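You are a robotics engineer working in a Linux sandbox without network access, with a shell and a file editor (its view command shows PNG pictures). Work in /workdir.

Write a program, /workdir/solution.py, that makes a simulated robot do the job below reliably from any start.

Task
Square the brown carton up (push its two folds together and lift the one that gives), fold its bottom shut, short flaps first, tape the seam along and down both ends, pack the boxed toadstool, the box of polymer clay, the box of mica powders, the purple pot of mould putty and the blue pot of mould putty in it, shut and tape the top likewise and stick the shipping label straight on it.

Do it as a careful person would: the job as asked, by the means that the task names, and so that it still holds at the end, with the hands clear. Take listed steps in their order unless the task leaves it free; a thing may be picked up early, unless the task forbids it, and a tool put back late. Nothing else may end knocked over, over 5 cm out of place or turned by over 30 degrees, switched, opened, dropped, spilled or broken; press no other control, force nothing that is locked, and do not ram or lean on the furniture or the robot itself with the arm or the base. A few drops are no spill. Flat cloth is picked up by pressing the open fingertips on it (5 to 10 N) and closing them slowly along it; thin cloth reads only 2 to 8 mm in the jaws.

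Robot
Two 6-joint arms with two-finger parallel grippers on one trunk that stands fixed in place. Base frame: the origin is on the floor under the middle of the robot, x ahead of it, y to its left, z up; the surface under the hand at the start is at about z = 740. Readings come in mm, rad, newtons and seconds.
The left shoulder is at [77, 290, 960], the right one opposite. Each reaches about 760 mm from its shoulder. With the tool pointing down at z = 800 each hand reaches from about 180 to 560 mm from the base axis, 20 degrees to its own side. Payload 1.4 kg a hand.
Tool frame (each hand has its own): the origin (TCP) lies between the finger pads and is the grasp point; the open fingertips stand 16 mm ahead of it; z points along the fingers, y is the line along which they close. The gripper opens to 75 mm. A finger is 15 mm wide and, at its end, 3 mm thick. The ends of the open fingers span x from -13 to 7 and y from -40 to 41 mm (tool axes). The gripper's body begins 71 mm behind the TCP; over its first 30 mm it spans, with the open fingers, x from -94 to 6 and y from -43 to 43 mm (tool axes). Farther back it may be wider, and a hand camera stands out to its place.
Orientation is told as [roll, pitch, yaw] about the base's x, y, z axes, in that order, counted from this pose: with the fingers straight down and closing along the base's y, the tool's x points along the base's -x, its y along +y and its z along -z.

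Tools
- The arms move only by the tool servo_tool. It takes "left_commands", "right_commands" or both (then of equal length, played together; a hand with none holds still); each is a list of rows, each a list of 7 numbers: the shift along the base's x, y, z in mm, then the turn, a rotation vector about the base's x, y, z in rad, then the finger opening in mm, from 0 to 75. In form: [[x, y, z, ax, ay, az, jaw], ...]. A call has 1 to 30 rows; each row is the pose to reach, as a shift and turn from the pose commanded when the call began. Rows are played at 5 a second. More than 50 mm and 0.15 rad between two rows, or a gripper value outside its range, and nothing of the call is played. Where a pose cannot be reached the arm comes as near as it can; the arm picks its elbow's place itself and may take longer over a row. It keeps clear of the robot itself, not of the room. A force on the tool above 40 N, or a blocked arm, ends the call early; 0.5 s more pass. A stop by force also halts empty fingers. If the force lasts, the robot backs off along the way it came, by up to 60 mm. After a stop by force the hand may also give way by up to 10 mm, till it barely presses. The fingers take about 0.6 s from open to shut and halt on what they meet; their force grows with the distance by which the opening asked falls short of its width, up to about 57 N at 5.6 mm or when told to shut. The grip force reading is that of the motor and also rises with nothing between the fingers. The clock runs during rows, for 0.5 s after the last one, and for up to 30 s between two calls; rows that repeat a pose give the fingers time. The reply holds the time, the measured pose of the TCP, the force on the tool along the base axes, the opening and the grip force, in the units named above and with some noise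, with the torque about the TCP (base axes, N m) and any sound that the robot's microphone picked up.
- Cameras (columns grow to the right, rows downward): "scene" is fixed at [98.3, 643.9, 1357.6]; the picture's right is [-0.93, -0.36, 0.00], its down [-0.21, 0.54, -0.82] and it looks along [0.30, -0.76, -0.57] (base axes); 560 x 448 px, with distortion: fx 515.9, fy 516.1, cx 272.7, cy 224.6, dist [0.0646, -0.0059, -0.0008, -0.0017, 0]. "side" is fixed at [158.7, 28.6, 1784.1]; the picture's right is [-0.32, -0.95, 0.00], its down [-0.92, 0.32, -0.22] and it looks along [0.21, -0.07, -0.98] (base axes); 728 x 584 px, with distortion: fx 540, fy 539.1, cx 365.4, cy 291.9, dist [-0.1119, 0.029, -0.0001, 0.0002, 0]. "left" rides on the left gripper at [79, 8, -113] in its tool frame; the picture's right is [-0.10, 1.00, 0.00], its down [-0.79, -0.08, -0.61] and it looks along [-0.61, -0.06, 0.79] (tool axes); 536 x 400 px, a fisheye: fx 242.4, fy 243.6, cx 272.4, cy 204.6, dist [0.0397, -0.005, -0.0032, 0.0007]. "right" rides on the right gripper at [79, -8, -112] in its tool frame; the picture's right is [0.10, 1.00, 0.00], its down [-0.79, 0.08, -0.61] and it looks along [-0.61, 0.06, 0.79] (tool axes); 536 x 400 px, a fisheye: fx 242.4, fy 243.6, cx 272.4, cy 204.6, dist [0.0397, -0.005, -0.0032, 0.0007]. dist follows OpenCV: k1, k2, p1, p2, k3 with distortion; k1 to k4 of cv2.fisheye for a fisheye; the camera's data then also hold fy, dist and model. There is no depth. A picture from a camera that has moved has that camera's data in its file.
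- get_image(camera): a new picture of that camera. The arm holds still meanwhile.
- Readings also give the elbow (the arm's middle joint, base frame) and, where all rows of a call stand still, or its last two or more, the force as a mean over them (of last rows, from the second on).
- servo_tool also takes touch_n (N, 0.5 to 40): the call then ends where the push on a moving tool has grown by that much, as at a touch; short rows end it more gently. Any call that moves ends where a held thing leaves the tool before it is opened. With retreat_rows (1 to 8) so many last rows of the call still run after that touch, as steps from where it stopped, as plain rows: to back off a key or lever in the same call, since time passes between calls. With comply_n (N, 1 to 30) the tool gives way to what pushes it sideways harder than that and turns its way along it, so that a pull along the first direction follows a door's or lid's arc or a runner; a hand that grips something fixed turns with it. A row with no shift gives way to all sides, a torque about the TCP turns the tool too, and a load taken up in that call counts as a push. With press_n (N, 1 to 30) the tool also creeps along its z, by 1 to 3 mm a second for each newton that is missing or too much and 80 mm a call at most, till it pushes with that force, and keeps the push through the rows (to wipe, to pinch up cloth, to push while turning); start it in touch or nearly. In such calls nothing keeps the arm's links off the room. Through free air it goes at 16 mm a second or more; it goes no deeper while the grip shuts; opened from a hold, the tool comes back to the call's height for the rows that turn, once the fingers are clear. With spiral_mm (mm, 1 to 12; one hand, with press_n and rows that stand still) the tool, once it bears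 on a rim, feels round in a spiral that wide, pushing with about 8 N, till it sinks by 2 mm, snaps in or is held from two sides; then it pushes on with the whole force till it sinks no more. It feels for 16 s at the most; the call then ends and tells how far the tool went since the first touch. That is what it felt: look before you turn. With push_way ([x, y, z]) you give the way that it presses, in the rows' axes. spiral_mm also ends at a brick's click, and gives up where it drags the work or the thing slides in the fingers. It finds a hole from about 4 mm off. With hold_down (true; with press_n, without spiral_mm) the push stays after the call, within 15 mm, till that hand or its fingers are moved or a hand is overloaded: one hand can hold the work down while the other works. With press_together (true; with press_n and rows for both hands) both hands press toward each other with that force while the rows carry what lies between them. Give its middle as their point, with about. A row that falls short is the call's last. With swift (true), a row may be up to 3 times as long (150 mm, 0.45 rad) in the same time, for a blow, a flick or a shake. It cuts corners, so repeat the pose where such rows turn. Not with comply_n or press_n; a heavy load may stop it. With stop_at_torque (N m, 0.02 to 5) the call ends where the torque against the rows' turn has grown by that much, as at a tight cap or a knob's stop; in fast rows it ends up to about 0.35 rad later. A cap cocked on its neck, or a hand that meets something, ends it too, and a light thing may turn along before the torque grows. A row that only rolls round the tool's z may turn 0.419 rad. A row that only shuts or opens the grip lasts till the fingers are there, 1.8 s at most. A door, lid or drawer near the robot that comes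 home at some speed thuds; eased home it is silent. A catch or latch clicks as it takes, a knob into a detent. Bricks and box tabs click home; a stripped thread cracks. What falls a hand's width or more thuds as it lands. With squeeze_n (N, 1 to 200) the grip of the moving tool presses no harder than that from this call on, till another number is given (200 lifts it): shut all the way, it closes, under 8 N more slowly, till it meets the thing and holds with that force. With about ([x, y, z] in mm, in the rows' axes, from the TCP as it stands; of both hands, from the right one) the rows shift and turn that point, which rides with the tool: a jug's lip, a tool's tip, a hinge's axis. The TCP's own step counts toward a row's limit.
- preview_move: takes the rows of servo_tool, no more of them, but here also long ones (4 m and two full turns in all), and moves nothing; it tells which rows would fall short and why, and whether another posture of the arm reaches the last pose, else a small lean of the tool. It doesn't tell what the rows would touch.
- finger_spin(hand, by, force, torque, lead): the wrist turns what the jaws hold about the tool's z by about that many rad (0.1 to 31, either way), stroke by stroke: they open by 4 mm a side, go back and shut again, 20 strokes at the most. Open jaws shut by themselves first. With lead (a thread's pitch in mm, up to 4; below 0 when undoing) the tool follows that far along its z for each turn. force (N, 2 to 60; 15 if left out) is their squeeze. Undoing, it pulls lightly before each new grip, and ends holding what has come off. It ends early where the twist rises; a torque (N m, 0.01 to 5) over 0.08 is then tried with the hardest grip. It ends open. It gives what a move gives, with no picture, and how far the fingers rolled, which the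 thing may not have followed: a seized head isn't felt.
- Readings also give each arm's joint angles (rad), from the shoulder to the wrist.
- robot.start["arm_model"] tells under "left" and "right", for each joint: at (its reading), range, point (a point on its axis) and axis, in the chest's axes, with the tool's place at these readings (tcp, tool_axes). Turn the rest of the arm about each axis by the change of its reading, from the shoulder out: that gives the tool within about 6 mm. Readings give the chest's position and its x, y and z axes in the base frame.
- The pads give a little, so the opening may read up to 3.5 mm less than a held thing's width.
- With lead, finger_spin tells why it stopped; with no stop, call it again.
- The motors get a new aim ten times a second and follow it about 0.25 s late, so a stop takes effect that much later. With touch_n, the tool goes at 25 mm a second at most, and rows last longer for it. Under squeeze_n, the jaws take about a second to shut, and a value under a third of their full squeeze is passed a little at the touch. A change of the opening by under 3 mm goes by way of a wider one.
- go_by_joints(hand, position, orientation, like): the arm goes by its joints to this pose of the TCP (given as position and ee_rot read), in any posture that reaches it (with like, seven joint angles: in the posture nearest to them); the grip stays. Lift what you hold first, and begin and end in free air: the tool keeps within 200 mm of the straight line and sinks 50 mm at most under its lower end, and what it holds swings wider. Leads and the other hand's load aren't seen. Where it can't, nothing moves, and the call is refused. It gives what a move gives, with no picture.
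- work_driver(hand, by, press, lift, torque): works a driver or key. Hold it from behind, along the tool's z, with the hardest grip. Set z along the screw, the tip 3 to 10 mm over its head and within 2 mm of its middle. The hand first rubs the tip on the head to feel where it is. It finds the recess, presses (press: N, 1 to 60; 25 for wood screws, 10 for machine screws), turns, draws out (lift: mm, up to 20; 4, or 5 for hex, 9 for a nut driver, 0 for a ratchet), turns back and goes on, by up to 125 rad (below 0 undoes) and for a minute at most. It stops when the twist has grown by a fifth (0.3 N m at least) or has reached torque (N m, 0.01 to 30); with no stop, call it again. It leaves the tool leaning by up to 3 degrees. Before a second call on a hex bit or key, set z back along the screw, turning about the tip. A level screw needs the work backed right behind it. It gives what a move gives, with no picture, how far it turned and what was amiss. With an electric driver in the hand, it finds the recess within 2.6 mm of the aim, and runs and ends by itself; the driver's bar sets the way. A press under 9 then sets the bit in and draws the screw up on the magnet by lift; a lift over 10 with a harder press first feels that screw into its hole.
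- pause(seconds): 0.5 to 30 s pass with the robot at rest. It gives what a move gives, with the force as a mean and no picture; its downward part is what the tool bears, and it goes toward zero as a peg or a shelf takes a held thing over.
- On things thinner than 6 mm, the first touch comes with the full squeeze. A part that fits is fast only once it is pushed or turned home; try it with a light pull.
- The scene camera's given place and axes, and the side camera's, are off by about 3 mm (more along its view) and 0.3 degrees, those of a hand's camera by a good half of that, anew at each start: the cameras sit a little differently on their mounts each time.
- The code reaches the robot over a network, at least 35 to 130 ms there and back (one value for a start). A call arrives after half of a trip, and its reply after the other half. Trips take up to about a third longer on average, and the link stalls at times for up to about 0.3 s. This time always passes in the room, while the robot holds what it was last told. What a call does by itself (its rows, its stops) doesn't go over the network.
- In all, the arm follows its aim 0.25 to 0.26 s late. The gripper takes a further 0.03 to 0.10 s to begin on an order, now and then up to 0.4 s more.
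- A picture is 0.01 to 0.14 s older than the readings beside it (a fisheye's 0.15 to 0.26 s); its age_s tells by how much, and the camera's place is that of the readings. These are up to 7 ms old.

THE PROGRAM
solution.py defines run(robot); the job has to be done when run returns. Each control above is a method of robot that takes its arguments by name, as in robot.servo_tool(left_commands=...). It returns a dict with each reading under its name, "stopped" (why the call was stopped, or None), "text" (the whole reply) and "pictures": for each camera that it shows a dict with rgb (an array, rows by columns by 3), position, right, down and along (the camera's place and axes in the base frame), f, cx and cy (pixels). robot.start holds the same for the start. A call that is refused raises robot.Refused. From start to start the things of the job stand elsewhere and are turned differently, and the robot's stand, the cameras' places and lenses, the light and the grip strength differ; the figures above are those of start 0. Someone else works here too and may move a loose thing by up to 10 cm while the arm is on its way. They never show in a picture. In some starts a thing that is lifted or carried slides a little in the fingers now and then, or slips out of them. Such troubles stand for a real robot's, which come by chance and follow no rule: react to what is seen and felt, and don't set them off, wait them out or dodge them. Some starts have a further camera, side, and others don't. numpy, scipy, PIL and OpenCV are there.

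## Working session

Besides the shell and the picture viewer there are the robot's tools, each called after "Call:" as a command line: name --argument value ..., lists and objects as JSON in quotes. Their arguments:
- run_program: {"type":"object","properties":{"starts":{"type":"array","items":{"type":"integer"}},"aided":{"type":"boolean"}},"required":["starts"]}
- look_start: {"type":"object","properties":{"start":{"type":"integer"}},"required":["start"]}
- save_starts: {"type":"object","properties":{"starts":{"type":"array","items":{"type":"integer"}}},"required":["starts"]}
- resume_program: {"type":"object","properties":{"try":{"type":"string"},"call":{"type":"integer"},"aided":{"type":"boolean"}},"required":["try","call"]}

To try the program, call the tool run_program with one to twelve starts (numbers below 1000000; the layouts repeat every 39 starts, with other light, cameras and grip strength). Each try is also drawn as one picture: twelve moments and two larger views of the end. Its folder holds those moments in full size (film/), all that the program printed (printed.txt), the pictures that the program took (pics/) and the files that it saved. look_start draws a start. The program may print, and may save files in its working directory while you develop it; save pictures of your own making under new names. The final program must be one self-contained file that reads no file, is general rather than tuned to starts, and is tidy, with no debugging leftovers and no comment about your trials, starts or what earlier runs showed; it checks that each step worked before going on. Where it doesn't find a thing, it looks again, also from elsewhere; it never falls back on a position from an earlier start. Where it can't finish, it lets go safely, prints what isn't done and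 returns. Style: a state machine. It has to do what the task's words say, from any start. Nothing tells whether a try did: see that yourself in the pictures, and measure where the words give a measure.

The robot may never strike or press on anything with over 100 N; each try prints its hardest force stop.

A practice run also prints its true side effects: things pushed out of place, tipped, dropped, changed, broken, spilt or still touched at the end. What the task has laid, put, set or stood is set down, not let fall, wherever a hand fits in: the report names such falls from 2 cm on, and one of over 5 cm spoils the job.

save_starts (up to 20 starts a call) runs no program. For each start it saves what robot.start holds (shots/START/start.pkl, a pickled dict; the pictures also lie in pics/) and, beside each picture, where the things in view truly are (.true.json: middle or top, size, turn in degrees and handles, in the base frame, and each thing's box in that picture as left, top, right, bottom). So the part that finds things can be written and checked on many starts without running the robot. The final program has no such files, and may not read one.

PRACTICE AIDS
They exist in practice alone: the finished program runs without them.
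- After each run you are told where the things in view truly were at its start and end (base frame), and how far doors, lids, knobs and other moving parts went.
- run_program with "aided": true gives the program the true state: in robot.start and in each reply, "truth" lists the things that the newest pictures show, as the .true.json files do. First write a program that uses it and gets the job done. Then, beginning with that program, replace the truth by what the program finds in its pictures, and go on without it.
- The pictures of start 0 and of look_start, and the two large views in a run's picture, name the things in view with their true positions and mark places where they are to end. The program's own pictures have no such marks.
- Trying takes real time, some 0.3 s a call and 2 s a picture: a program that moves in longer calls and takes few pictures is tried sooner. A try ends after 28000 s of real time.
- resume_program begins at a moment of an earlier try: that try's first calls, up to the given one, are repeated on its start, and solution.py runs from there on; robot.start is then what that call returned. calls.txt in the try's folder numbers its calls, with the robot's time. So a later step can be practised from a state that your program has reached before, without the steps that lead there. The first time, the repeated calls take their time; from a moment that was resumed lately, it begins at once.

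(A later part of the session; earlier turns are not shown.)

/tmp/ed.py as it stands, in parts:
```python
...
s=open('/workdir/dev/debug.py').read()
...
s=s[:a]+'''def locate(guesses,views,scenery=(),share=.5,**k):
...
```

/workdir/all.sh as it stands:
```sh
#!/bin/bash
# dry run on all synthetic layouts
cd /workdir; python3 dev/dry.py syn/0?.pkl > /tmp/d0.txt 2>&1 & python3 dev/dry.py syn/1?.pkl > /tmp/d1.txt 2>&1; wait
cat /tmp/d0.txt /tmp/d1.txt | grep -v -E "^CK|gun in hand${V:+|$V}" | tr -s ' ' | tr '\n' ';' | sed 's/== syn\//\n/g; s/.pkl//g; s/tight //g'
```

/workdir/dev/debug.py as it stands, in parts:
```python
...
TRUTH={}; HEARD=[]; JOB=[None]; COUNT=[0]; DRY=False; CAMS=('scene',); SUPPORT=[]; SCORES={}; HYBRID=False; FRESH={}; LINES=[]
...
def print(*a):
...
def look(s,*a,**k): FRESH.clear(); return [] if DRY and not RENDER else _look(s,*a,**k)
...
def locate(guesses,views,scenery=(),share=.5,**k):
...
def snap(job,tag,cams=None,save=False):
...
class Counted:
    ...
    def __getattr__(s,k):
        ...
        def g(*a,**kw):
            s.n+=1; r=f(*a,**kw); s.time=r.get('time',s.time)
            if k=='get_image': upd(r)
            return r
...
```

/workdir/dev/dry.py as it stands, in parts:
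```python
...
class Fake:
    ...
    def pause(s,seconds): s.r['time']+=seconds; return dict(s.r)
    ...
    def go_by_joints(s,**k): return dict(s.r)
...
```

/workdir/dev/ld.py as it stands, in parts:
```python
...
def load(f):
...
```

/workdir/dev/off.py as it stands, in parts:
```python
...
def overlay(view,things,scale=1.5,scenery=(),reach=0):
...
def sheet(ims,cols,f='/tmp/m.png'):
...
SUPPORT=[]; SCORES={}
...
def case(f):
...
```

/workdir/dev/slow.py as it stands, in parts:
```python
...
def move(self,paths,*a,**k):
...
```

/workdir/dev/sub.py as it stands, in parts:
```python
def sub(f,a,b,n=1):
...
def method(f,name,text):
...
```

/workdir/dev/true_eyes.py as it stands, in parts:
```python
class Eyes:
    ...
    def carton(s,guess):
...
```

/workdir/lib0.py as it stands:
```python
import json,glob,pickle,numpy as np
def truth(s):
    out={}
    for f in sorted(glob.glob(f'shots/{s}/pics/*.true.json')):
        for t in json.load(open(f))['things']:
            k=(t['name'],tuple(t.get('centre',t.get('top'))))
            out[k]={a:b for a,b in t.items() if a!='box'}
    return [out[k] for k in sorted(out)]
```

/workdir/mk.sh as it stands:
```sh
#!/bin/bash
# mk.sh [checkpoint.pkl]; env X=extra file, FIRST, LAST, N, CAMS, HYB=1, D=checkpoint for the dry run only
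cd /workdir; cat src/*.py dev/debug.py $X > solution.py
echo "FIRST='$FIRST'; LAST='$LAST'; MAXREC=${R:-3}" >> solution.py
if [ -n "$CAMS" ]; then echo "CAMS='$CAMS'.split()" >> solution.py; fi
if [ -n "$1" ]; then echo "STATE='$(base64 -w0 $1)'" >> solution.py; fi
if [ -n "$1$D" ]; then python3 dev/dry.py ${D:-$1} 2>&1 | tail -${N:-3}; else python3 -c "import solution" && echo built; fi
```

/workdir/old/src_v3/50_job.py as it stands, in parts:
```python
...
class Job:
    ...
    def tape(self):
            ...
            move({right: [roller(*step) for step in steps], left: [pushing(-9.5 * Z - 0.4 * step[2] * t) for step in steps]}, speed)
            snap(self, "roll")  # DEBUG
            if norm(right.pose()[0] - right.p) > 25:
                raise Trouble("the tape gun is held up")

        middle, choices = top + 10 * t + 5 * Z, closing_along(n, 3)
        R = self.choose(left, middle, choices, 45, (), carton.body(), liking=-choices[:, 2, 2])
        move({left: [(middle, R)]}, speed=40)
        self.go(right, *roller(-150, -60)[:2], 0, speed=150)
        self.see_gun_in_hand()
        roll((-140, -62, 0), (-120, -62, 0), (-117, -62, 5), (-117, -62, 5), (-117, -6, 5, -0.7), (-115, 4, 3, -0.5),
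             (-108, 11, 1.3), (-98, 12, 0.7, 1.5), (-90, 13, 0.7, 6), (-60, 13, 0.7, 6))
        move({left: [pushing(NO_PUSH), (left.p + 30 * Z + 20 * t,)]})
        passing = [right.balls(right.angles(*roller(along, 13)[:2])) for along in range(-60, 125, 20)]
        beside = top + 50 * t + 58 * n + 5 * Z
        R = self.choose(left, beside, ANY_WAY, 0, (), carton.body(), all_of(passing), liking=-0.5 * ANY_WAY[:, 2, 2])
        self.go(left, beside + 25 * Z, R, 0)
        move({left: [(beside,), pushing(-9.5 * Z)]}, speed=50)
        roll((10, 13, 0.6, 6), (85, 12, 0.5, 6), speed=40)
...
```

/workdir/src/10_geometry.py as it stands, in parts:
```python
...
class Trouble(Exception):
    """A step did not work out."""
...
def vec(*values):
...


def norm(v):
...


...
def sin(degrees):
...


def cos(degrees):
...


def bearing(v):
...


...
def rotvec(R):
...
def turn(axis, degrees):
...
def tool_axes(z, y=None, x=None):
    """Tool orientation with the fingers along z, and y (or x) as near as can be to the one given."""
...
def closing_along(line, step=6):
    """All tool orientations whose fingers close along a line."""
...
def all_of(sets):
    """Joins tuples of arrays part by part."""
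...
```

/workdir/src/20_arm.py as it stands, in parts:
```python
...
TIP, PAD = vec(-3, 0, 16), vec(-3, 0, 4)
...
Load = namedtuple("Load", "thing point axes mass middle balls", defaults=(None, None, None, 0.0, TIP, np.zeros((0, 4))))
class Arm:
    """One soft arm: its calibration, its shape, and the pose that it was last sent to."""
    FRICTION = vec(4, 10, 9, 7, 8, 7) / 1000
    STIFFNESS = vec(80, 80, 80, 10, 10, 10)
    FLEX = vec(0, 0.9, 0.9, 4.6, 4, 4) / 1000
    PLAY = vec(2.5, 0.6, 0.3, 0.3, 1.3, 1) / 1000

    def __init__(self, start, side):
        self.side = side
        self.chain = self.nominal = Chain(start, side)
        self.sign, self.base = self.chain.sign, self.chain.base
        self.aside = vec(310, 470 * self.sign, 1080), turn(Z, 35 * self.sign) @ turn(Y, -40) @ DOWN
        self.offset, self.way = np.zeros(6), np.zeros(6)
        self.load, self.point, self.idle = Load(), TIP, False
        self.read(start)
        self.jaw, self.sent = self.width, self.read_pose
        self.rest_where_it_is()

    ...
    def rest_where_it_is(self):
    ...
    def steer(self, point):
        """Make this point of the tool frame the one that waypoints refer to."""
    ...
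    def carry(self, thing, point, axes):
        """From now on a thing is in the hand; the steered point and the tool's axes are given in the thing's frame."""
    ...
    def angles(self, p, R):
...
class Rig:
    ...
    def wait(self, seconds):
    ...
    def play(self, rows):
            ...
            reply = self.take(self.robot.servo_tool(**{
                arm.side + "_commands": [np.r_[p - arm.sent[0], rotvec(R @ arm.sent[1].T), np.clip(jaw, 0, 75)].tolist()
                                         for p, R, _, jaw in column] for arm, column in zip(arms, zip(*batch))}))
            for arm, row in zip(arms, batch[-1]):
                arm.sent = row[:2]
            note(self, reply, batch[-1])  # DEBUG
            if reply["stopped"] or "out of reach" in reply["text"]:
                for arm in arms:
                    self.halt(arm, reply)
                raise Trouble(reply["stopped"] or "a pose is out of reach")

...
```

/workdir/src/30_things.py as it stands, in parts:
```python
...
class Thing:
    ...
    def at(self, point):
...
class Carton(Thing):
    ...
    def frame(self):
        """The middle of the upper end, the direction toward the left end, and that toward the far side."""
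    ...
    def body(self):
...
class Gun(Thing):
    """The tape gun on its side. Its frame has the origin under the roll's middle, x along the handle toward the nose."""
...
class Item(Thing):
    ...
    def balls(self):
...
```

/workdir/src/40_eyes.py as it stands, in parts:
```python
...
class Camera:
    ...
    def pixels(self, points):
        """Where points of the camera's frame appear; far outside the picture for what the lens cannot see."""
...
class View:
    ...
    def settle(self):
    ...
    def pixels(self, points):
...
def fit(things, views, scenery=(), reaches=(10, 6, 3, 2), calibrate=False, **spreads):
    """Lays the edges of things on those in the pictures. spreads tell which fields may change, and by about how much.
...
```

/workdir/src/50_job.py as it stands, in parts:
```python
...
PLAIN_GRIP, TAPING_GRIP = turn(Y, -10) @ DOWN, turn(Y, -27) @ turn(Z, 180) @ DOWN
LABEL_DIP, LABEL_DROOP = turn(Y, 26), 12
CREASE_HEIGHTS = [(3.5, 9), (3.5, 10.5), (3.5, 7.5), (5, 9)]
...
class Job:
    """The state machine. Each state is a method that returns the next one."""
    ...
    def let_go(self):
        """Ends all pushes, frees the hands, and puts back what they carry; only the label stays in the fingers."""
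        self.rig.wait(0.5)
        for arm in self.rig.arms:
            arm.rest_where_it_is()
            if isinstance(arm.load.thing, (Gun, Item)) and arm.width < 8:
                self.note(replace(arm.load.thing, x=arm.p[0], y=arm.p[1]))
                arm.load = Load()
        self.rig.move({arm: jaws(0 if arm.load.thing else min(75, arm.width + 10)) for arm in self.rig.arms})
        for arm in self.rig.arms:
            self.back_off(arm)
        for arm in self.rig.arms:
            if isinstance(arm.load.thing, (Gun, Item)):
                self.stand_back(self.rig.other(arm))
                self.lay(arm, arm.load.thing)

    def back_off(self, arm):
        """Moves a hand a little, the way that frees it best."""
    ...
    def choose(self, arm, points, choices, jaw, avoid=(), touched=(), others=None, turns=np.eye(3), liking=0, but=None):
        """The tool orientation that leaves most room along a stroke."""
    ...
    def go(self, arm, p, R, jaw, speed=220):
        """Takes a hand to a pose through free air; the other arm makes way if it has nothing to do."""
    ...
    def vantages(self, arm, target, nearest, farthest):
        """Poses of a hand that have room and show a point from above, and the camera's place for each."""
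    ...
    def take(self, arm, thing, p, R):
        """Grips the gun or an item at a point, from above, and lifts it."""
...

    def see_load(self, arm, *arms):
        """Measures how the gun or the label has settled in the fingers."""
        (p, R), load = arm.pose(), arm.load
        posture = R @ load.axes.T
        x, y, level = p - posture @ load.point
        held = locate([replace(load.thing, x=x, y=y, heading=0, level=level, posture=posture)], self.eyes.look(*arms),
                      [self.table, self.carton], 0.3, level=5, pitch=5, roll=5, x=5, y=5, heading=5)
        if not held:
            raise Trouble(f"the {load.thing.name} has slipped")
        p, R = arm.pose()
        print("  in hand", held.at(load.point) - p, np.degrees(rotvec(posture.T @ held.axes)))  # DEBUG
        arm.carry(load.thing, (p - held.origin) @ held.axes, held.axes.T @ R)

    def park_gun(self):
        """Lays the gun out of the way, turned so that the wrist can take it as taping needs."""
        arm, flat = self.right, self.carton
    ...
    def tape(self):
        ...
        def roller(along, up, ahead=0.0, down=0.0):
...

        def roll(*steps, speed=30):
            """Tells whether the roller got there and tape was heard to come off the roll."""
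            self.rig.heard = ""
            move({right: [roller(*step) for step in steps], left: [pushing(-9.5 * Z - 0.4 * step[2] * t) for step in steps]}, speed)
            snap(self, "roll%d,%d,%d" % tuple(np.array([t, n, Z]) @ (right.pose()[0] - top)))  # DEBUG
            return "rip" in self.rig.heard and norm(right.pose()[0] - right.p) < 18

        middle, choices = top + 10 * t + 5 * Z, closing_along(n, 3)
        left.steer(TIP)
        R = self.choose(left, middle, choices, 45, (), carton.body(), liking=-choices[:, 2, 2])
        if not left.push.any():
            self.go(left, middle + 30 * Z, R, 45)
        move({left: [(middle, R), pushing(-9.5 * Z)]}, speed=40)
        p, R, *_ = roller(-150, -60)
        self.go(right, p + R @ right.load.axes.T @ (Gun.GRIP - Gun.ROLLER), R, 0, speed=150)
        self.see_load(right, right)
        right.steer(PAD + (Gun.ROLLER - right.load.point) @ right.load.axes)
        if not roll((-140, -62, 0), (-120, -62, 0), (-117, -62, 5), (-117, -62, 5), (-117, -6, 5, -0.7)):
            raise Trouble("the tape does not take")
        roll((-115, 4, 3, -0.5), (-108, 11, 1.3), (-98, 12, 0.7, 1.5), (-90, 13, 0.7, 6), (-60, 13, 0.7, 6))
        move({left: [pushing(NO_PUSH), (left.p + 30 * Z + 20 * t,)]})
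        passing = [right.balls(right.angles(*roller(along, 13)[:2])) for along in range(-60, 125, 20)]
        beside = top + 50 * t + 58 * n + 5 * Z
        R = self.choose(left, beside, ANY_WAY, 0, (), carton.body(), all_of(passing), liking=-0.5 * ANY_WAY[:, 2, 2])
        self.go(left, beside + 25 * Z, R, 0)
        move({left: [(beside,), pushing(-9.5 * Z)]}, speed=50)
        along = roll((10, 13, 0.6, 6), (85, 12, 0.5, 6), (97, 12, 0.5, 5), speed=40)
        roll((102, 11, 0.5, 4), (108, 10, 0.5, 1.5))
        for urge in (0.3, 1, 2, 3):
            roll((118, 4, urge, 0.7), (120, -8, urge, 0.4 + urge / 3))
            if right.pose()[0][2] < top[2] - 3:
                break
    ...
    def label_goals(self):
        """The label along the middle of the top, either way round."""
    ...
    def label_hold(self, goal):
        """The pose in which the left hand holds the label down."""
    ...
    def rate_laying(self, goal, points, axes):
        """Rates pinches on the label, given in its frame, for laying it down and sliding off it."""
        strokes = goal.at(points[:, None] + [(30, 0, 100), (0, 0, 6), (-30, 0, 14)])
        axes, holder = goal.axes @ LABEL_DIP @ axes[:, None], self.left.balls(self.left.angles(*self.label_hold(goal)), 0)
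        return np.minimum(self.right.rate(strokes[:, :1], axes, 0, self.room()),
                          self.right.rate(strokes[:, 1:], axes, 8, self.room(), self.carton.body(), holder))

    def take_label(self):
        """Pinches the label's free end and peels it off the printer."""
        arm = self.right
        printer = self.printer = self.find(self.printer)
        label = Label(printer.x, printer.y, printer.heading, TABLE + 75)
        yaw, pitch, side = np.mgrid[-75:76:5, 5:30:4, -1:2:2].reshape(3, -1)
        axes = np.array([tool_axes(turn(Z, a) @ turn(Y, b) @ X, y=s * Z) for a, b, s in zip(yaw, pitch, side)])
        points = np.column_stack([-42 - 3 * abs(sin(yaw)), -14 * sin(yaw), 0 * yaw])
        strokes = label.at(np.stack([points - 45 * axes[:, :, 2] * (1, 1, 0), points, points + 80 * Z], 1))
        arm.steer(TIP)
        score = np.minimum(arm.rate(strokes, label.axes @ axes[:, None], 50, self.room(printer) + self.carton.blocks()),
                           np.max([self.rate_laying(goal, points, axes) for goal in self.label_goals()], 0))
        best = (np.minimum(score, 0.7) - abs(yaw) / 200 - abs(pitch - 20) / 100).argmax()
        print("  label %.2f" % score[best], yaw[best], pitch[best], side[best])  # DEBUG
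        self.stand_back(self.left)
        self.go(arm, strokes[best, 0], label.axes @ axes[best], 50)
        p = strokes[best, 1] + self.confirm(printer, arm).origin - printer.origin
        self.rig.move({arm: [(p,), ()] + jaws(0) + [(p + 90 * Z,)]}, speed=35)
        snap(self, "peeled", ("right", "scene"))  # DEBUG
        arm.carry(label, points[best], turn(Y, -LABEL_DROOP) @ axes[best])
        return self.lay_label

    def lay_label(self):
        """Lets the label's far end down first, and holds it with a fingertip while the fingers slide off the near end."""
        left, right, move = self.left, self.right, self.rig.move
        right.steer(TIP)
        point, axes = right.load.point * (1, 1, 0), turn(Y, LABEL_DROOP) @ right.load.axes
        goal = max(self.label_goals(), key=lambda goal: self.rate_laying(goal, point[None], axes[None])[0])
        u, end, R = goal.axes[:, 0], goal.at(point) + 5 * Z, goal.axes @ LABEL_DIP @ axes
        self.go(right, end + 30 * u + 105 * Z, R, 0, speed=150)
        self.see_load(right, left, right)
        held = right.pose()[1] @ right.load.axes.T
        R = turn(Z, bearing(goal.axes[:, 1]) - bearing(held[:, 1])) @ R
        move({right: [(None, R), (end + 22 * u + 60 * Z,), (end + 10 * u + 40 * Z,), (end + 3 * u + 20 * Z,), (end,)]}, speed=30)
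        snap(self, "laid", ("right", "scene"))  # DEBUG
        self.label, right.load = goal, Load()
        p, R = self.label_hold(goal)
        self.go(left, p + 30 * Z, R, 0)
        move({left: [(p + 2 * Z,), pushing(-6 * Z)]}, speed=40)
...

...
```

```bash
cd /workdir && cat dev/off.py dev/g5.py dev/g1.py; ls runs/067_start3 | tr '\n' ' ' | cut -c1-1500
```

```text
import sys,pickle,time,os; sys.path.insert(0,'/workdir'); os.environ['OMP_NUM_THREADS']=os.environ['OPENBLAS_NUM_THREADS']='1'
import glob
for f in sorted(glob.glob('/workdir/src/[1-4]*.py')): exec(compile(open(f).read(),f,'exec'))
np.set_printoptions(precision=1,suppress=True,linewidth=220)
from lib0 import truth
def layout(s):
    TT=truth(s); T={t['name'].replace('brown carton ',''):t for t in TT}; out={}
    out['items']=[(t['name'],*t['centre'][:2],t['yaw']) for t in TT if t['name'].startswith(('box','pot'))]
    ref={'brown carton':(75,0),'back bottom flap':(-75,89),'front bottom flap':(75,89),'front top flap':(75,-89),'left wall':(105,0),'inside':(75,45)}
    k=next(k for k in ref if k in T)
    if 'yaw' in T[k]: h=T[k]['yaw']+180
    else: a=T[k]['axis']; h=math.degrees(math.atan2(a[1],a[0]))%180
    m=vec(*T[k].get('centre',T[k].get('top')))-turn(Z,h)@vec(*ref[k],0)
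    out['flat']=Flat(m[0],m[1],h)
    if 'red tape gun' in T: g=T['red tape gun']; p=vec(*g['centre'])+turn(Z,g['yaw'])@vec(37,9,0); out['gun']=Gun(p[0],p[1],g['yaw'])
    l=T['shipping label']; out['printer']=Printer(*l['centre'][:2],l['yaw']+90)
    return out
def overlay(view,things,scale=1.5,scenery=(),reach=0):
    im=cv2.resize(np.uint8(np.clip(view.rgb-8,0,255))[...,::-1],None,fx=scale,fy=scale,interpolation=cv2.INTER_CUBIC)
    e=edges_of(things); P=e[0]; solids=[s for t in (*things,*scenery) for s in t.looks()]
    vis=view.cast(unit(P-view.p),solids)[1]>norm(P-view.p)-1
    for u in view.pixels(P[vis]):
        if u[0]>0: cv2.circle(im,tuple(np.int32(((u+.5)*scale-.5)*8)),7,(0,0,255),-1,cv2.LINE_AA,3)
    if reach:
        for u in view.match(*e,solids,reach).pixels: cv2.circle(im,tuple(np.int32(((u+.5)*scale-.5)*8)),7,(0,255,0),-1,cv2.LINE_AA,3)
    return im
def sheet(ims,cols,f='/tmp/m.png'):
    h,w=max(i.shape[0] for i in ims),max(i.shape[1] for i in ims); out=np.zeros((h*-(-len(ims)//cols),w*cols,3),np.uint8)
    for k,i in enumerate(ims): out[k//cols*h:k//cols*h+i.shape[0],k%cols*w:k%cols*w+i.shape[1]]=i
    cv2.imwrite(f,out)
def diff(a,b,m=180): return '(%d,%d,%d)'%tuple(np.round((a.x-b.x,a.y-b.y,(a.heading-b.heading+m/2)%m-m/2)))
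def load_log(s,run='057'):
    class Rb: pass
    D=pickle.load(open(f'/workdir/runs/{run}_start{s}/log.pkl','rb')); r=Rb(); r.start=D['start']; rig=Rig(r); eyes=Eyes(rig); V=[]; L=layout(s)
    for e in D['log']:
        for a in rig.arms: a.__dict__.update(e['arms'][a.side])
        c=eyes.cameras[e['cam']]
        v=View(c,e['pic']['rgb'],c.arm and c.arm.true_angles(),all_of(a.balls(a.true_angles()) for a in rig.arms)); v.tag=e['tag']; V.append(v)
        if c.arm: v.raw=c.arm.q,c.arm.way,sum(c.arm.torques(c.arm.q,NO_PUSH))
        for g in e['truth']:
            if g['name']=='red tape gun': p=vec(*g['centre'])+turn(Z,g['yaw'])@vec(37,9,0); L['gun']=Gun(p[0],p[1],g['yaw'])
            if g['name']=='leaflet' and g['centre'][1]>-400: L['leaf']=Leaflet(*g['centre'][:2],g['yaw']+90)
    return rig,eyes,V,L
def fd(a,b,m=180): return '(%.1f,%.1f,%.1f)'%(a.x-b.x,a.y-b.y,(a.heading-b.heading+m/2)%m-m/2)
import io,zlib
SUPPORT=[]; SCORES={}
def unpack(f):
    class U(pickle.Unpickler):
        def persistent_load(s,k): return None if k=='robot' else globals().get(k) or type(k,(),{})
    return U(io.BytesIO(zlib.decompress(open(f,'rb').read()))).load()
def case(f):
    D=unpack(f); D['views']=[View(*r) for r in D['views']]; return D
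exec('def delta'+open('/workdir/dev/debug.py').read().split('def delta')[1].split('def heard')[0])
def cases(pattern,word='carton r'):
    for d in sorted(glob.glob('/workdir/runs/'+pattern)):
        if os.path.exists(d+'/log.txt'):
          for l in open(d+'/log.txt'):
            if word in l and ' guess ' in l: yield d+'/v%03d.pkl'%int(l.split()[0])
from off import *
ims=[]
for f in sys.argv[2:]:
    D=case('/workdir/runs/%s.pkl'%f); c=D['truth'] or D['got'] or D['guess']
    for v in D['views']:
        u=v.pixels(np.concatenate([b.corners() for b in c.looks()])); u=u[u[:,0]>-999]; m=(u.min(0)+u.max(0))/2; h=np.ptp(u,axis=0).max()*.55
        ims.append(np.uint8(np.clip(sample(v.rgb-8,m+np.mgrid[-h:h:380j,-h:h:380j].T),0,255))[...,::-1])
    ims+=[0*ims[0]]*(-len(ims)%int(sys.argv[1]))
sheet(ims,int(sys.argv[1]))
import os; os.environ['OMP_NUM_THREADS']=os.environ['OPENBLAS_NUM_THREADS']='1'
import sys; sys.path.insert(0,'/workdir')
import solution as S
from solution import *
S.DRY=True
def ck(f): return unpack_state(open(f,'rb').read())[0]
def name(a,i):
    hb=a.hand_balls(a.width); return hb[i].round().tolist() if i<len(hb) else 'limb%d'%(i-len(hb))
if __name__=='__main__':
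  for f in sys.argv[1:]:
    j=ck(f); print(f,show(j.carton))
    for which in ('true','aim'):
        (c1,r1),(c2,r2)=[a.balls(a.true_angles() if which=='true' else a.aim) for a in j.rig.arms]
        d=norm(c1[:,None]-c2)-r1[:,None]-r2
        for k in np.argsort(d.ravel())[:3]:
            i,k=np.unravel_index(k,d.shape); print('  ',which,'%.0f'%d[i,k],name(j.left,i),name(j.right,k),c2[k])
        g=gaps(c2,r2,TRUNK[:3]); print('   trunk',g.min(),name(j.right,g.argmin()),'slack',j.right.slack(j.right.aim), np.degrees(j.right.true_angles()-j.right.aim), np.degrees(j.right.aim))
calls.txt ck_169.pkl ck_192.pkl ck_222.pkl ck_283.pkl ck_308.pkl ck_330.pkl ck_357.pkl ck_389.pkl ck_421.pkl ck_447.pkl ck_483.pkl ck_516.pkl ck_542.pkl ck_576.pkl ck_595.pkl ck_616.pkl ck_640.pkl ck_666.pkl ck_697.pkl ck_724.pkl ck_756.pkl ck_815.pkl ck_836.pkl ck_844.pkl film film.png log.txt pics printed.txt s015_bent_scene.png s018_bent_scene.png s021_pressed_scene.png s022_far_scene.png s023_near_scene.png s027_roll_scene.png s028_roll_scene.png s029_roll_scene.png s030_roll_scene.png s031_roll_scene.png s032_roll_scene.png s033_put_right.png s041_pinched_scene.png s042_carried_scene.png s050_put_left.png s055_put_left.png s059_put_left.png s064_put_right.png s069_put_right.png s073_put_left.png s078_put_right.png s082_bent_scene.png s085_bent_scene.png s088_pressed_scene.png s089_far_scene.png s090_near_scene.png s094_roll_scene.png s095_roll_scene.png s096_trouble_scene.png s097_put_right.png s103_roll_scene.png s104_roll_scene.png s105_trouble_scene.png s106_put_right.png s112_roll_scene.png s113_roll_scene.png s114_roll_scene.png s115_roll_scene.png s116_roll_scene.png s117_roll_scene.png s118_put_right.png s123_peeled_right.png s123_peeled_scene.png s125_trouble_scene.png solution.py v014.pkl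 v016.pkl v017.pkl v019.pkl v020.pkl v024.pkl v025.pkl v026.pkl v034.pkl v035.pkl v036.pkl v037.pkl v038.pkl v039.pkl v040.pkl v043.pkl v044.pkl v045.pkl v046.pkl v047.pkl v048.pkl v049.pkl v051.pkl v052.pkl v053.pkl v054.pkl v056.pkl v057.pkl v058.pkl v060.pkl v061.pkl v062.pkl
```

```bash
cd /workdir/dev && cat > h1.py <<'E'
from off import *
D=case('/workdir/runs/067_start3/v124.pkl'); g=D['guess']; print(g.origin,g.axes)
ims=[]
for v in D['views']:
    im=overlay(v,[g],3)
    u=v.pixels(g.origin)*3; 
    im=cv2.copyMakeBorder(im,400,400,400,400,0); x,y=np.int32(np.clip(u,0,np.array(v.camera.shape)*3))+400
    h=330 if v.camera.name=='right' else 165
    ims.append(cv2.resize(im[y-h:y+h,x-h:x+h],(500,500)))
for f in('right','scene'): ims.append(cv2.imread('/workdir/runs/067_start3/s123_peeled_%s.png'%f)[:500,:500])
sheet(ims,3)
E
python3 h1.py; sed -n 1,60p x_label2.py | cut -c1-200
```

```text
[424.8 -74.9 927.2] [[-0.5 -0.8 -0.4]
 [ 0.6 -0.6  0.5]
 [-0.6  0.   0.8]]
def lab(self,tag,cams=('right','scene')):
    s=snap(self,tag,cams); print('    ',*[v for k,v in s.get('shipping label',{}).items() if k not in('box','name','size')],self.right.pose()[0])
def trial(self):
    arm,left,move=self.right,self.left,self.rig.move
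    top,t,n=self.carton.frame(); top=top+2*Z
    grip=(turn(Y,28)).T@arm.R
    G=[(s,b) for s in (1,-1) for b in range(20,61,5)]
    ch=np.array([turn(Z,bearing(s*t))@turn(Y,b)@grip for s,b in G])
    pts=np.array([top-42*s*t+5*Z for s,b in G])
    sc=arm.rate(np.stack([pts+80*Z,pts],1),ch[:,None],10,self.room(),self.carton.body())
    print([(g,round(x,2)) for g,x in zip(G,sc.tolist())])
    i=(np.minimum(sc,.5)-np.array(G)[:,1]/100).argmax(); R,end=ch[i],pts[i]; u=G[i][0]*t
    move({arm:[(arm.p+40*Z,)]})
    self.go(arm,end+120*Z+30*u,R,0)
    lab(self,'above')
    move({arm:[(end+60*Z+22*u,),(end+40*Z+10*u,)]},speed=30); lab(self,'touch')
    move({arm:[(end+20*Z+3*u,),(end,)]},speed=30); lab(self,'down')
    left.steer(TIP); p=top+25*u
    RL=self.choose(left,[p,p+30*Z],ANY_WAY,0,(),self.carton.body(),arm.balls(),liking=-.5*ANY_WAY[:,2,2])
    self.go(left,p+30*Z,RL,0)
    move({left:[(p+2*Z,),pushing(-6*Z)]},speed=40); lab(self,'press')
    move({arm:jaws(8)+[(end-30*u+8*Z,)]},speed=20); lab(self,'out')
    move({arm:[(end-60*u+40*Z,)]},speed=40); lab(self,'away')
    move({left:[pushing(NO_PUSH),(p+40*Z,)]},speed=40); lab(self,'free',('right','scene','left'))
Job.trial=trial
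```

View /tmp/m.png

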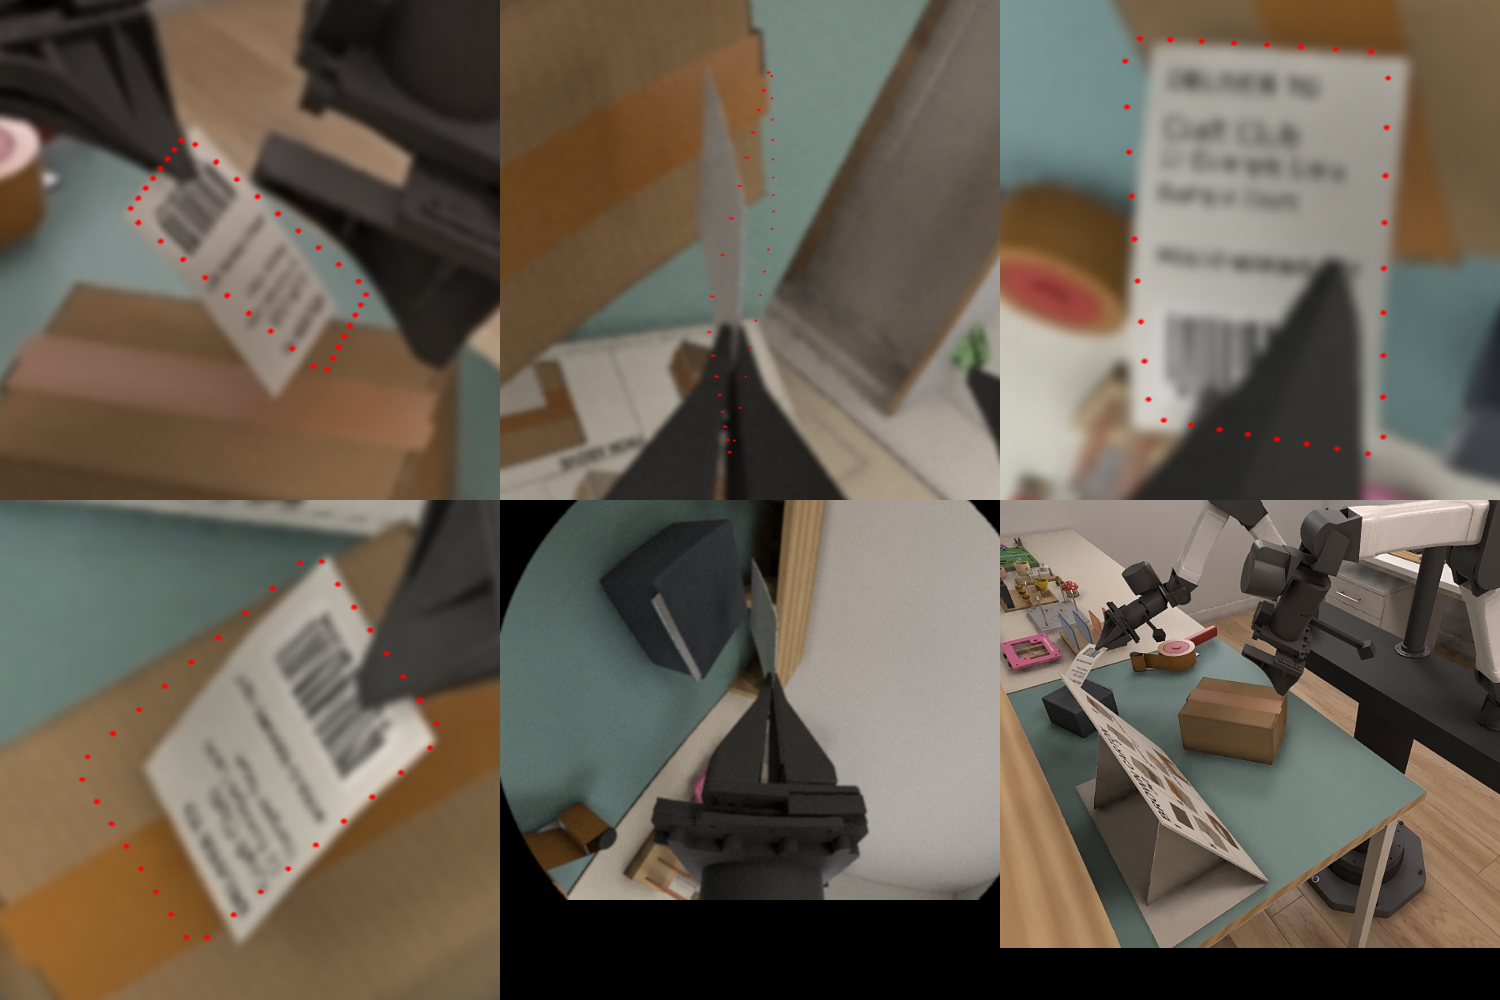

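```bash
cd /workdir/dev && cat > h1.py <<'E'
from off import *
D=case('/workdir/runs/067_start3/v124.pkl'); g=D['guess']
pin=g.at(vec(-43.3,5.9,0))
PAL=np.uint8([(40,40,40),(160,160,60),(60,100,150),(0,140,255),(0,255,255),(0,0,255),(0,255,0),(255,0,0),(255,0,160),(255,255,255),(0,0,0)])
for extra in(0,8,14,20,28):
    P=g.posture@turn(Y,extra); x,y,z=pin-P@vec(-43.3,5.9,0); h=replace(g,x=x,y=y,level=z,posture=P)
    for v in D['views']: v.slip*=0; v.settle()
    (f,),sup=fit([h],D['views'],D['scenery'],level=5,pitch=5,roll=5,x=5,y=5,heading=5)
    SUPPORT.clear(); r=locate([h],D['views'],D['scenery'],.3,level=5,pitch=5,roll=5,x=5,y=5,heading=5)
    print(extra,sup.tolist(),np.degrees(rotvec(g.posture.T@f.axes)),f.at(vec(-43.3,5.9,0))-pin,SUPPORT,bool(r))
    if extra==14: keep=f
ims=[]
for k in(0,1):
  for v in D['views']:
    im=overlay(v,[keep],3,D['scenery'],3) if k==0 else cv2.resize(PAL[v.colours],None,fx=3,fy=3,interpolation=0)
    u=v.pixels(g.origin)*3; 
    im=cv2.copyMakeBorder(im,400,400,400,400,0); x,y=np.int32(np.clip(u,0,np.array(v.camera.shape)*3))+400
    h=330 if v.camera.name=='right' else 165
    ims.append(cv2.resize(im[y-h:y+h,x-h:x+h],(380,380)))
sheet(ims,4)
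E
python3 h1.py
```

```text
0 [[7, 32], [8, 19], [2, 10], [8, 41]] [ 3.9  2.2 -3.1] [-3.3 -1.5  0.1] ['25/102/24%'] False
8 [[7, 24], [0, 10], [2, 10], [9, 38]] [ 5.   7.4 -2.6] [-2.2 -1.9 -0.7] ['18/87/0%'] False
14 [[9, 9], [0, 2], [2, 6], [14, 27]] [ 6.8 13.  -1.8] [-1.5 -1.8  0.2] ['25/44/0%'] True
20 [[9, 10], [0, 15], [2, 10], [14, 14]] [ 6.8 18.4 -1.6] [-1.  -2.2  0.4] ['25/49/18%'] False
28 [[9, 27], [0, 19], [2, 18], [16, 25]] [ 5.1 25.4 -2.1] [ 0.3 -3.1 -0.3] ['27/89/14%'] False
```

View /tmp/m.png

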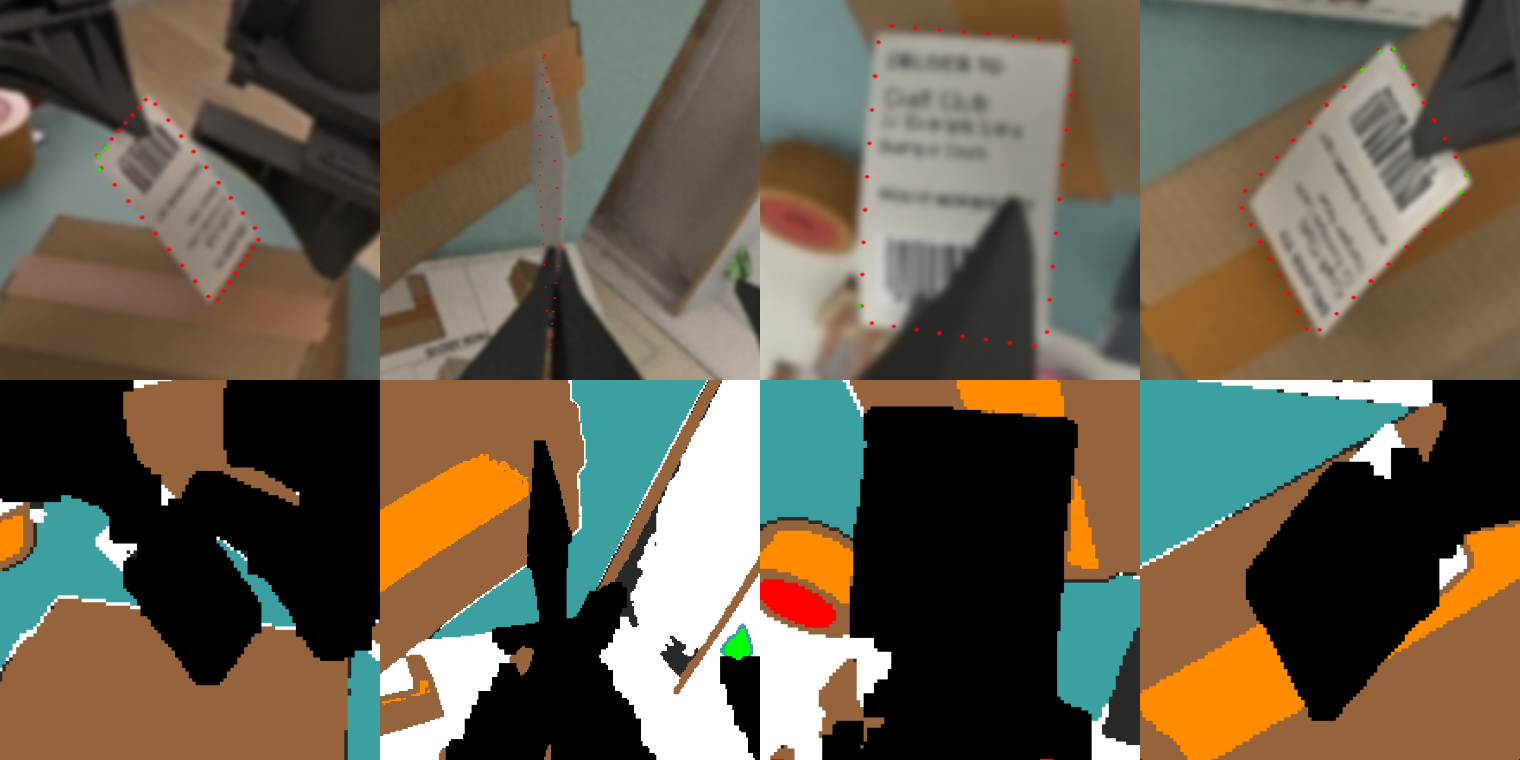

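```bash
cd /workdir && cp -r src old/src_v5 && cat > /tmp/e.py <<'E'
import sys; sys.path.insert(0,'/workdir/dev')
from sub import *
sub('50','LABEL_DIP, LABEL_DROOP = turn(Y, 26), 12','LABEL_DIP = 47')
method('50','see_load','''
    def see_load(self, arm, *arms):
        """Measures how the gun or the label has settled in the fingers; tells whether it is there."""
        load, arm.load = arm.load, arm.load._replace(balls=Load().balls)
        views = self.eyes.look(*arms)
        (p, R), arm.load = arm.pose(), load
        posture = R @ load.axes.T
        x, y, level = p - posture @ load.point
        held = locate([replace(load.thing, x=x, y=y, heading=0, level=level, posture=posture)], views,
                      [self.table, self.carton], 0.3, level=5, pitch=5, roll=5, x=5, y=5, heading=5)
        if held:
            print("  in hand", held.at(load.point) - p, np.degrees(rotvec(posture.T @ held.axes)))  # DEBUG
            arm.carry(load.thing, (p - held.origin) @ held.axes, held.axes.T @ R)
        return bool(held)
''')
sub('50','''        self.see_load(right, right)
''','''        if not self.see_load(right, right):
            raise Trouble("the tape gun has slipped")
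''')
sub('50','''        strokes = goal.at(points[:, None] + [(30, 0, 100), (0, 0, 6), (-30, 0, 14)])
        axes, holder = goal.axes @ LABEL_DIP @ axes[:, None], self.left.balls(self.left.angles(*self.label_hold(goal)), 0)
''','''        strokes = goal.at(points[:, None] + [(30, 0, 100), (0, 0, 6), (-30, 0, 14)])
        axes = goal.axes @ turn(Y, LABEL_DIP) @ axes[:, None]
        holder = self.left.balls(self.left.angles(*self.label_hold(goal)), 0)
''')
sub('50','''        axes = np.array([tool_axes(turn(Z, a) @ turn(Y, b) @ X, y=s * Z) for a, b, s in zip(yaw, pitch, side)])
''','''        axes, hanging = (np.array([tool_axes(turn(Z, a) @ turn(Y, b) @ X, y=s * Z) for a, b, s in zip(yaw, slope, side)])
                         for slope in (pitch, 0 * pitch))
''')
sub('50','self.rate_laying(goal, points, axes) for','self.rate_laying(goal, points, hanging) for')
sub('50','turn(Y, -LABEL_DROOP) @ axes[best])','hanging[best])')
sub('50','''        point, axes = right.load.point * (1, 1, 0), turn(Y, LABEL_DROOP) @ right.load.axes
        goal = max(self.label_goals(), key=lambda goal: self.rate_laying(goal, point[None], axes[None])[0])
        u, end, R = goal.axes[:, 0], goal.at(point) + 5 * Z, goal.axes @ LABEL_DIP @ axes
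        self.go(right, end + 30 * u + 105 * Z, R, 0, speed=150)
        self.see_load(right, left, right)
        held = right.pose()[1] @ right.load.axes.T
        R = turn(Z, bearing(goal.axes[:, 1]) - bearing(held[:, 1])) @ R
        move({right: [(None, R), (end + 22 * u + 60 * Z,), (end + 10 * u + 40 * Z,), (end + 3 * u + 20 * Z,), (end,)]}, speed=30)
''','''        goal = max(self.label_goals(), key=lambda goal: self.rate_laying(goal, right.load.point[None], right.load.axes[None]))
        u, dipped = goal.axes[:, 0], goal.axes @ turn(Y, LABEL_DIP)
        self.go(right, goal.at(right.load.point) + 30 * u + 105 * Z, dipped @ right.load.axes, 0, speed=150)
        if not self.see_load(right, left, right):
            right.load = Load()
            raise Trouble("the label is not in the fingers")
        end = goal.at(right.load.point * (1, 1, 0)) + 5 * Z
        move({right: [(end + (98 - 98 * cos(a)) * u + 98 * sin(a) * Z, dipped @ right.load.axes)
                      for a in np.linspace(LABEL_DIP, 0, 5)]}, speed=30)
''')
# left hand leans away from the gun hand
sub('50','''        middle, choices = top + 10 * t + 5 * Z, closing_along(n, 3)
        left.steer(TIP)
        R = self.choose(left, middle, choices, 45, (), carton.body(), liking=-choices[:, 2, 2])
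''','''        def passing(first, last):
            right.steer(PAD + (Gun.ROLLER - right.load.point) @ right.load.axes)
            return all_of(right.balls(right.angles(*roller(along, 13)[:2])) for along in range(first, last + 1, 20))

        middle, choices = top + 10 * t + 5 * Z, closing_along(n, 3)
        left.steer(TIP)
        R = self.choose(left, [middle, middle + 30 * Z], choices, 45, (), carton.body(), passing(-120, -60), liking=-choices[:, 2, 2])
''')
sub('50','''        p, R, *_ = roller(-150, -60)
        self.go(right, p + R @ right.load.axes.T @ (Gun.GRIP - Gun.ROLLER), R, 0, speed=150)
''','''        self.go(right, *roller(-150, -60)[:2], 0, speed=150)
        right.steer(PAD)
''')
sub('50','''        passing = [right.balls(right.angles(*roller(along, 13)[:2])) for along in range(-60, 125, 20)]
''','')
sub('50','all_of(passing)','passing(-60, 120)')
method('20','halt','''
    def halt(self, arm):
        """Makes the pose that an arm has got to the commanded one; the robot refuses that in tight places."""
        reply = self.take(self.robot.pause(seconds=0.5))
        pose = arm.read_pose
        with suppress(self.robot.Refused):
            self.take(self.robot.go_by_joints(hand=arm.side, **{
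                name: list(reply[f"{arm.side}_{reading}"])
                for name, reading in (("position", "position"), ("orientation", "ee_rot"), ("like", "joint angles"))}))
            arm.sent, arm.astray = pose, False
        arm.rest_where_it_is()
''')
sub('20','''                    self.halt(arm, reply)
''','''                    arm.sent, arm.astray = arm.read_pose, "commanded pose is now the measured" not in reply["text"]
                    arm.rest_where_it_is()
                self.resync()
''')
sub('20','''    def halt(self, arm):
        """Makes the pose that an arm has got to the commanded one; the robot refuses that in tight places."""
        reply = self.take(self.robot.pause(seconds=0.5))
        pose = arm.read_pose
        with suppress(self.robot.Refused):
            self.take(self.robot.go_by_joints(hand=arm.side, **{
                name: list(reply[f"{arm.side}_{reading}"])
                for name, reading in (("position", "position"), ("orientation", "ee_rot"), ("like", "joint angles"))}))
            arm.sent, arm.astray = pose, False
        arm.rest_where_it_is()
''','''    def resync(self):
        """After a call that fell short, makes the poses reached the commanded ones; in tight places that has to wait."""
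        for arm in self.arms:
            if arm.astray:
                reply, pose = self.take(self.robot.pause(seconds=0.5)), arm.read_pose
                with suppress(self.robot.Refused):
                    self.take(self.robot.go_by_joints(hand=arm.side, **{
                        name: list(reply[f"{arm.side}_{reading}"])
                        for name, reading in (("position", "position"), ("orientation", "ee_rot"), ("like", "joint angles"))}))
                    arm.sent, arm.astray = pose, False
                arm.rest_where_it_is()
''')
sub('20','''    PLAY = vec(2.5, 0.6, 0.3, 0.3, 1.3, 1) / 1000
''','''    PLAY = vec(2.5, 0.6, 0.3, 0.3, 1.3, 1) / 1000
    idle = astray = False
''')
sub('20','self.load, self.point, self.idle = Load(), TIP, False','self.load, self.point = Load(), TIP')
sub('50','''            self.back_off(arm)
''','''            self.back_off(arm)
        self.rig.resync()
''')
E
python3 /tmp/e.py && ./mk.sh && python3 dev/syn.py >/dev/null && V="box|pot of|park|in hand|The job|fold_long" timeout 570 ./all.sh; grep -n -i "go_by\|refus" runs/067_start3/calls.txt | cut -c1-300
```

```text
built

00; label 0.93 20 25 -1;time 905 cpu 41;
01; label 0.71 30 13 -1;time 988 cpu 40;
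02; label 1.00 -35 21 1;time 977 cpu 42;
03; label 0.83 -25 21 1;time 947 cpu 44;
04; label 0.78 -25 29 1;time 985 cpu 35;
05; label 0.99 20 21 -1;time 953 cpu 39;
06; label 0.92 20 21 -1;time 1089 cpu 48;
07; label 0.46 -20 29 1;time 898 cpu 37;
08; label 0.81 20 17 -1;time 907 cpu 38;
09; label 0.64 45 13 -1;time 949 cpu 28;
10; label 0.80 -25 29 1;time 917 cpu 39;
11; label 0.68 30 13 -1;time 976 cpu 38;
12; label 1.03 25 21 -1;time 920 cpu 45;
13; label -0.19 70 21 -1;time 917 cpu 41;
14; label 0.71 45 21 -1;time 928 cpu 36;
15;TROUBLE [('pack', 1904), ('way_in', 1896)] ;time 690 cpu 28;
16; label 0.79 45 21 -1;time 853 cpu 32;
17; label 0.78 -25 21 1;time 942 cpu 37;
18; label 0.73 -25 29 1;time 961 cpu 33;
19; label 0.65 -45 9 1;time 1000 cpu 36;665:665 1132.8 s go_by_joints
```

```bash
cd /workdir && python3 - <<'E'
import sys; sys.path.insert(0,'/workdir/dev')
from sub import *
sub('dev/debug.py',"s.n+=1; r=f(*a,**kw);","r=f(*a,**kw); s.n+=1;")
E
cat > /tmp/x.py <<'E'
_tl=Job.take_label
def take_label(self):
    top,t,n=self.carton.frame()
    for arm in self.rig.arms:
        tg=top+arm.sign*108*t-45*Z
        P,A,E=self.vantages(arm,tg,190,260); k=norm(E-tg-arm.sign*170*t-120*Z).argmin()
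        self.go(arm,P[k],A[k],75); snap(self,'end',(arm.side,))
    print([ (k,v) for k,v in TRUTH.items() if 'tape' in k])
    return _tl(self)
Job.take_label=take_label
E
X=/tmp/x.py R=1 ./mk.sh runs/067_start3/ck_640.pkl
```

```text
CK 718 None t=214
The job is done.
time 214 cpu 5
```

Call:
resume_program --try "067_start3" --call 640 --aided true

```text
start 3: the program ran to its end; ended at 1341 s after 152 calls; force stops 0; side effects: none; picture: runs/068_start3/film.png
truly, at the start (base frame, mm): brown carton middle [454.0, -55.0, 742.0], turned -109.0 degrees; boxed toadstool middle [372.0, 129.0, 761.0], turned -9.0 degrees; brown carton inside top [411.0, -40.0, 818.0], turned -109.0 degrees; box of polymer clay middle [295.0, 237.0, 757.0], turned 101.0 degrees; box of mica powders middle [521.0, 131.0, 756.0], turned 147.0 degrees; pot of mould putty middle [392.0, 237.0, 761.0], turned 87.0 degrees; pot of mould putty middle [539.0, 247.0, 761.0], turned -63.0 degrees; shipping label middle [684.0, -383.0, 815.0], turned -68.0 degrees; brown carton back bottom flap middle [321.0, -167.0, 751.0], turned to 0.0 degrees (shut 90.0, open 0.0); brown carton front bottom flap middle [370.0, -26.0, 742.0], turned to 0.0 degrees (shut 90.0, open 0.0); brown carton back wall middle [405.0, -196.0, 751.0], turned to 178.0 degrees (shut 90.0, open 0.0); brown carton left bottom flap middle [383.0, 1.0, 748.0], turned to 0.0 degrees (shut 90.0, open 0.0); brown carton left wall middle [463.0, -26.0, 748.0], turned to 2.0 degrees (shut 90.0, open 0.0); brown carton back top flap middle [489.0, -225.0, 751.0], turned to 0.0 degrees (shut 90.0, open 0.0); brown carton front top flap middle [538.0, -84.0, 742.0], turned to 0.0 degrees (shut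 90.0, open 0.0); brown carton left top flap middle [544.0, -54.0, 748.0], turned to 0.0 degrees (shut 90.0, open 0.0)
truly, at the end (base frame, mm): brown carton middle [495.0, -40.0, 792.0], turned -52.0 degrees; shipping label middle [438.0, -89.0, 845.0], turned 38.0 degrees; brown carton right top flap middle [477.0, -144.0, 839.0], turned to 89.9 degrees (shut 90.0, open 0.0); brown carton left top flap middle [394.0, -34.0, 839.0], turned to 89.9 degrees (shut 90.0, open 0.0); brown carton back top flap middle [406.0, -114.0, 843.0], turned to 90.1 degrees (shut 90.0, open 0.0); brown carton front top flap middle [465.0, -63.0, 843.0], turned to 90.2 degrees (shut 90.0, open 0.0); brown carton right wall middle [501.0, -173.0, 792.0], turned to 88.3 degrees (shut 90.0, open 0.0); brown carton left wall middle [370.0, -4.0, 792.0], turned to 88.3 degrees (shut 90.0, open 0.0); brown carton back wall middle [376.0, -137.0, 792.0], turned to 91.7 degrees (shut 90.0, open 0.0); red tape gun middle [367.0, -417.0, 769.0], turned 4.0 degrees; leaflet middle [704.0, 61.0, 873.0], turned -89.0 degrees; label feeder middle [708.0, -373.0, 777.0], turned -68.0 degrees
truly, parts that move: brown carton back bottom flap turns from 90 (shut) to 0 (open) degrees: 0 at the start, -6.7 to 90.3 on the way, 90 at the end; brown carton front bottom flap turns from 90 (shut) to 0 (open) degrees: 0 at the start, -1.9 to 90.3 on the way, 90 at the end; brown carton back wall turns from 90 (shut) to 0 (open) degrees: 178 at the start, 91.4 to 178 on the way, 91.7 at the end; brown carton left bottom flap turns from 90 (shut) to 0 (open) degrees: 0 at the start, 0 to 161.5 on the way, 89.7 at the end; brown carton left wall turns from 90 (shut) to 0 (open) degrees: 2 at the start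, 2 to 88.6 on the way, 88.3 at the end; brown carton back top flap turns from 90 (shut) to 0 (open) degrees: 0 at the start, -8 to 90.3 on the way, 90.1 at the end; brown carton front top flap turns from 90 (shut) to 0 (open) degrees: 0 at the start, -19 to 90.3 on the way, 90.2 at the end; brown carton left top flap turns from 90 (shut) to 0 (open) degrees: 0 at the start, -13.4 to 130.1 on the way, 89.9 at the end
```

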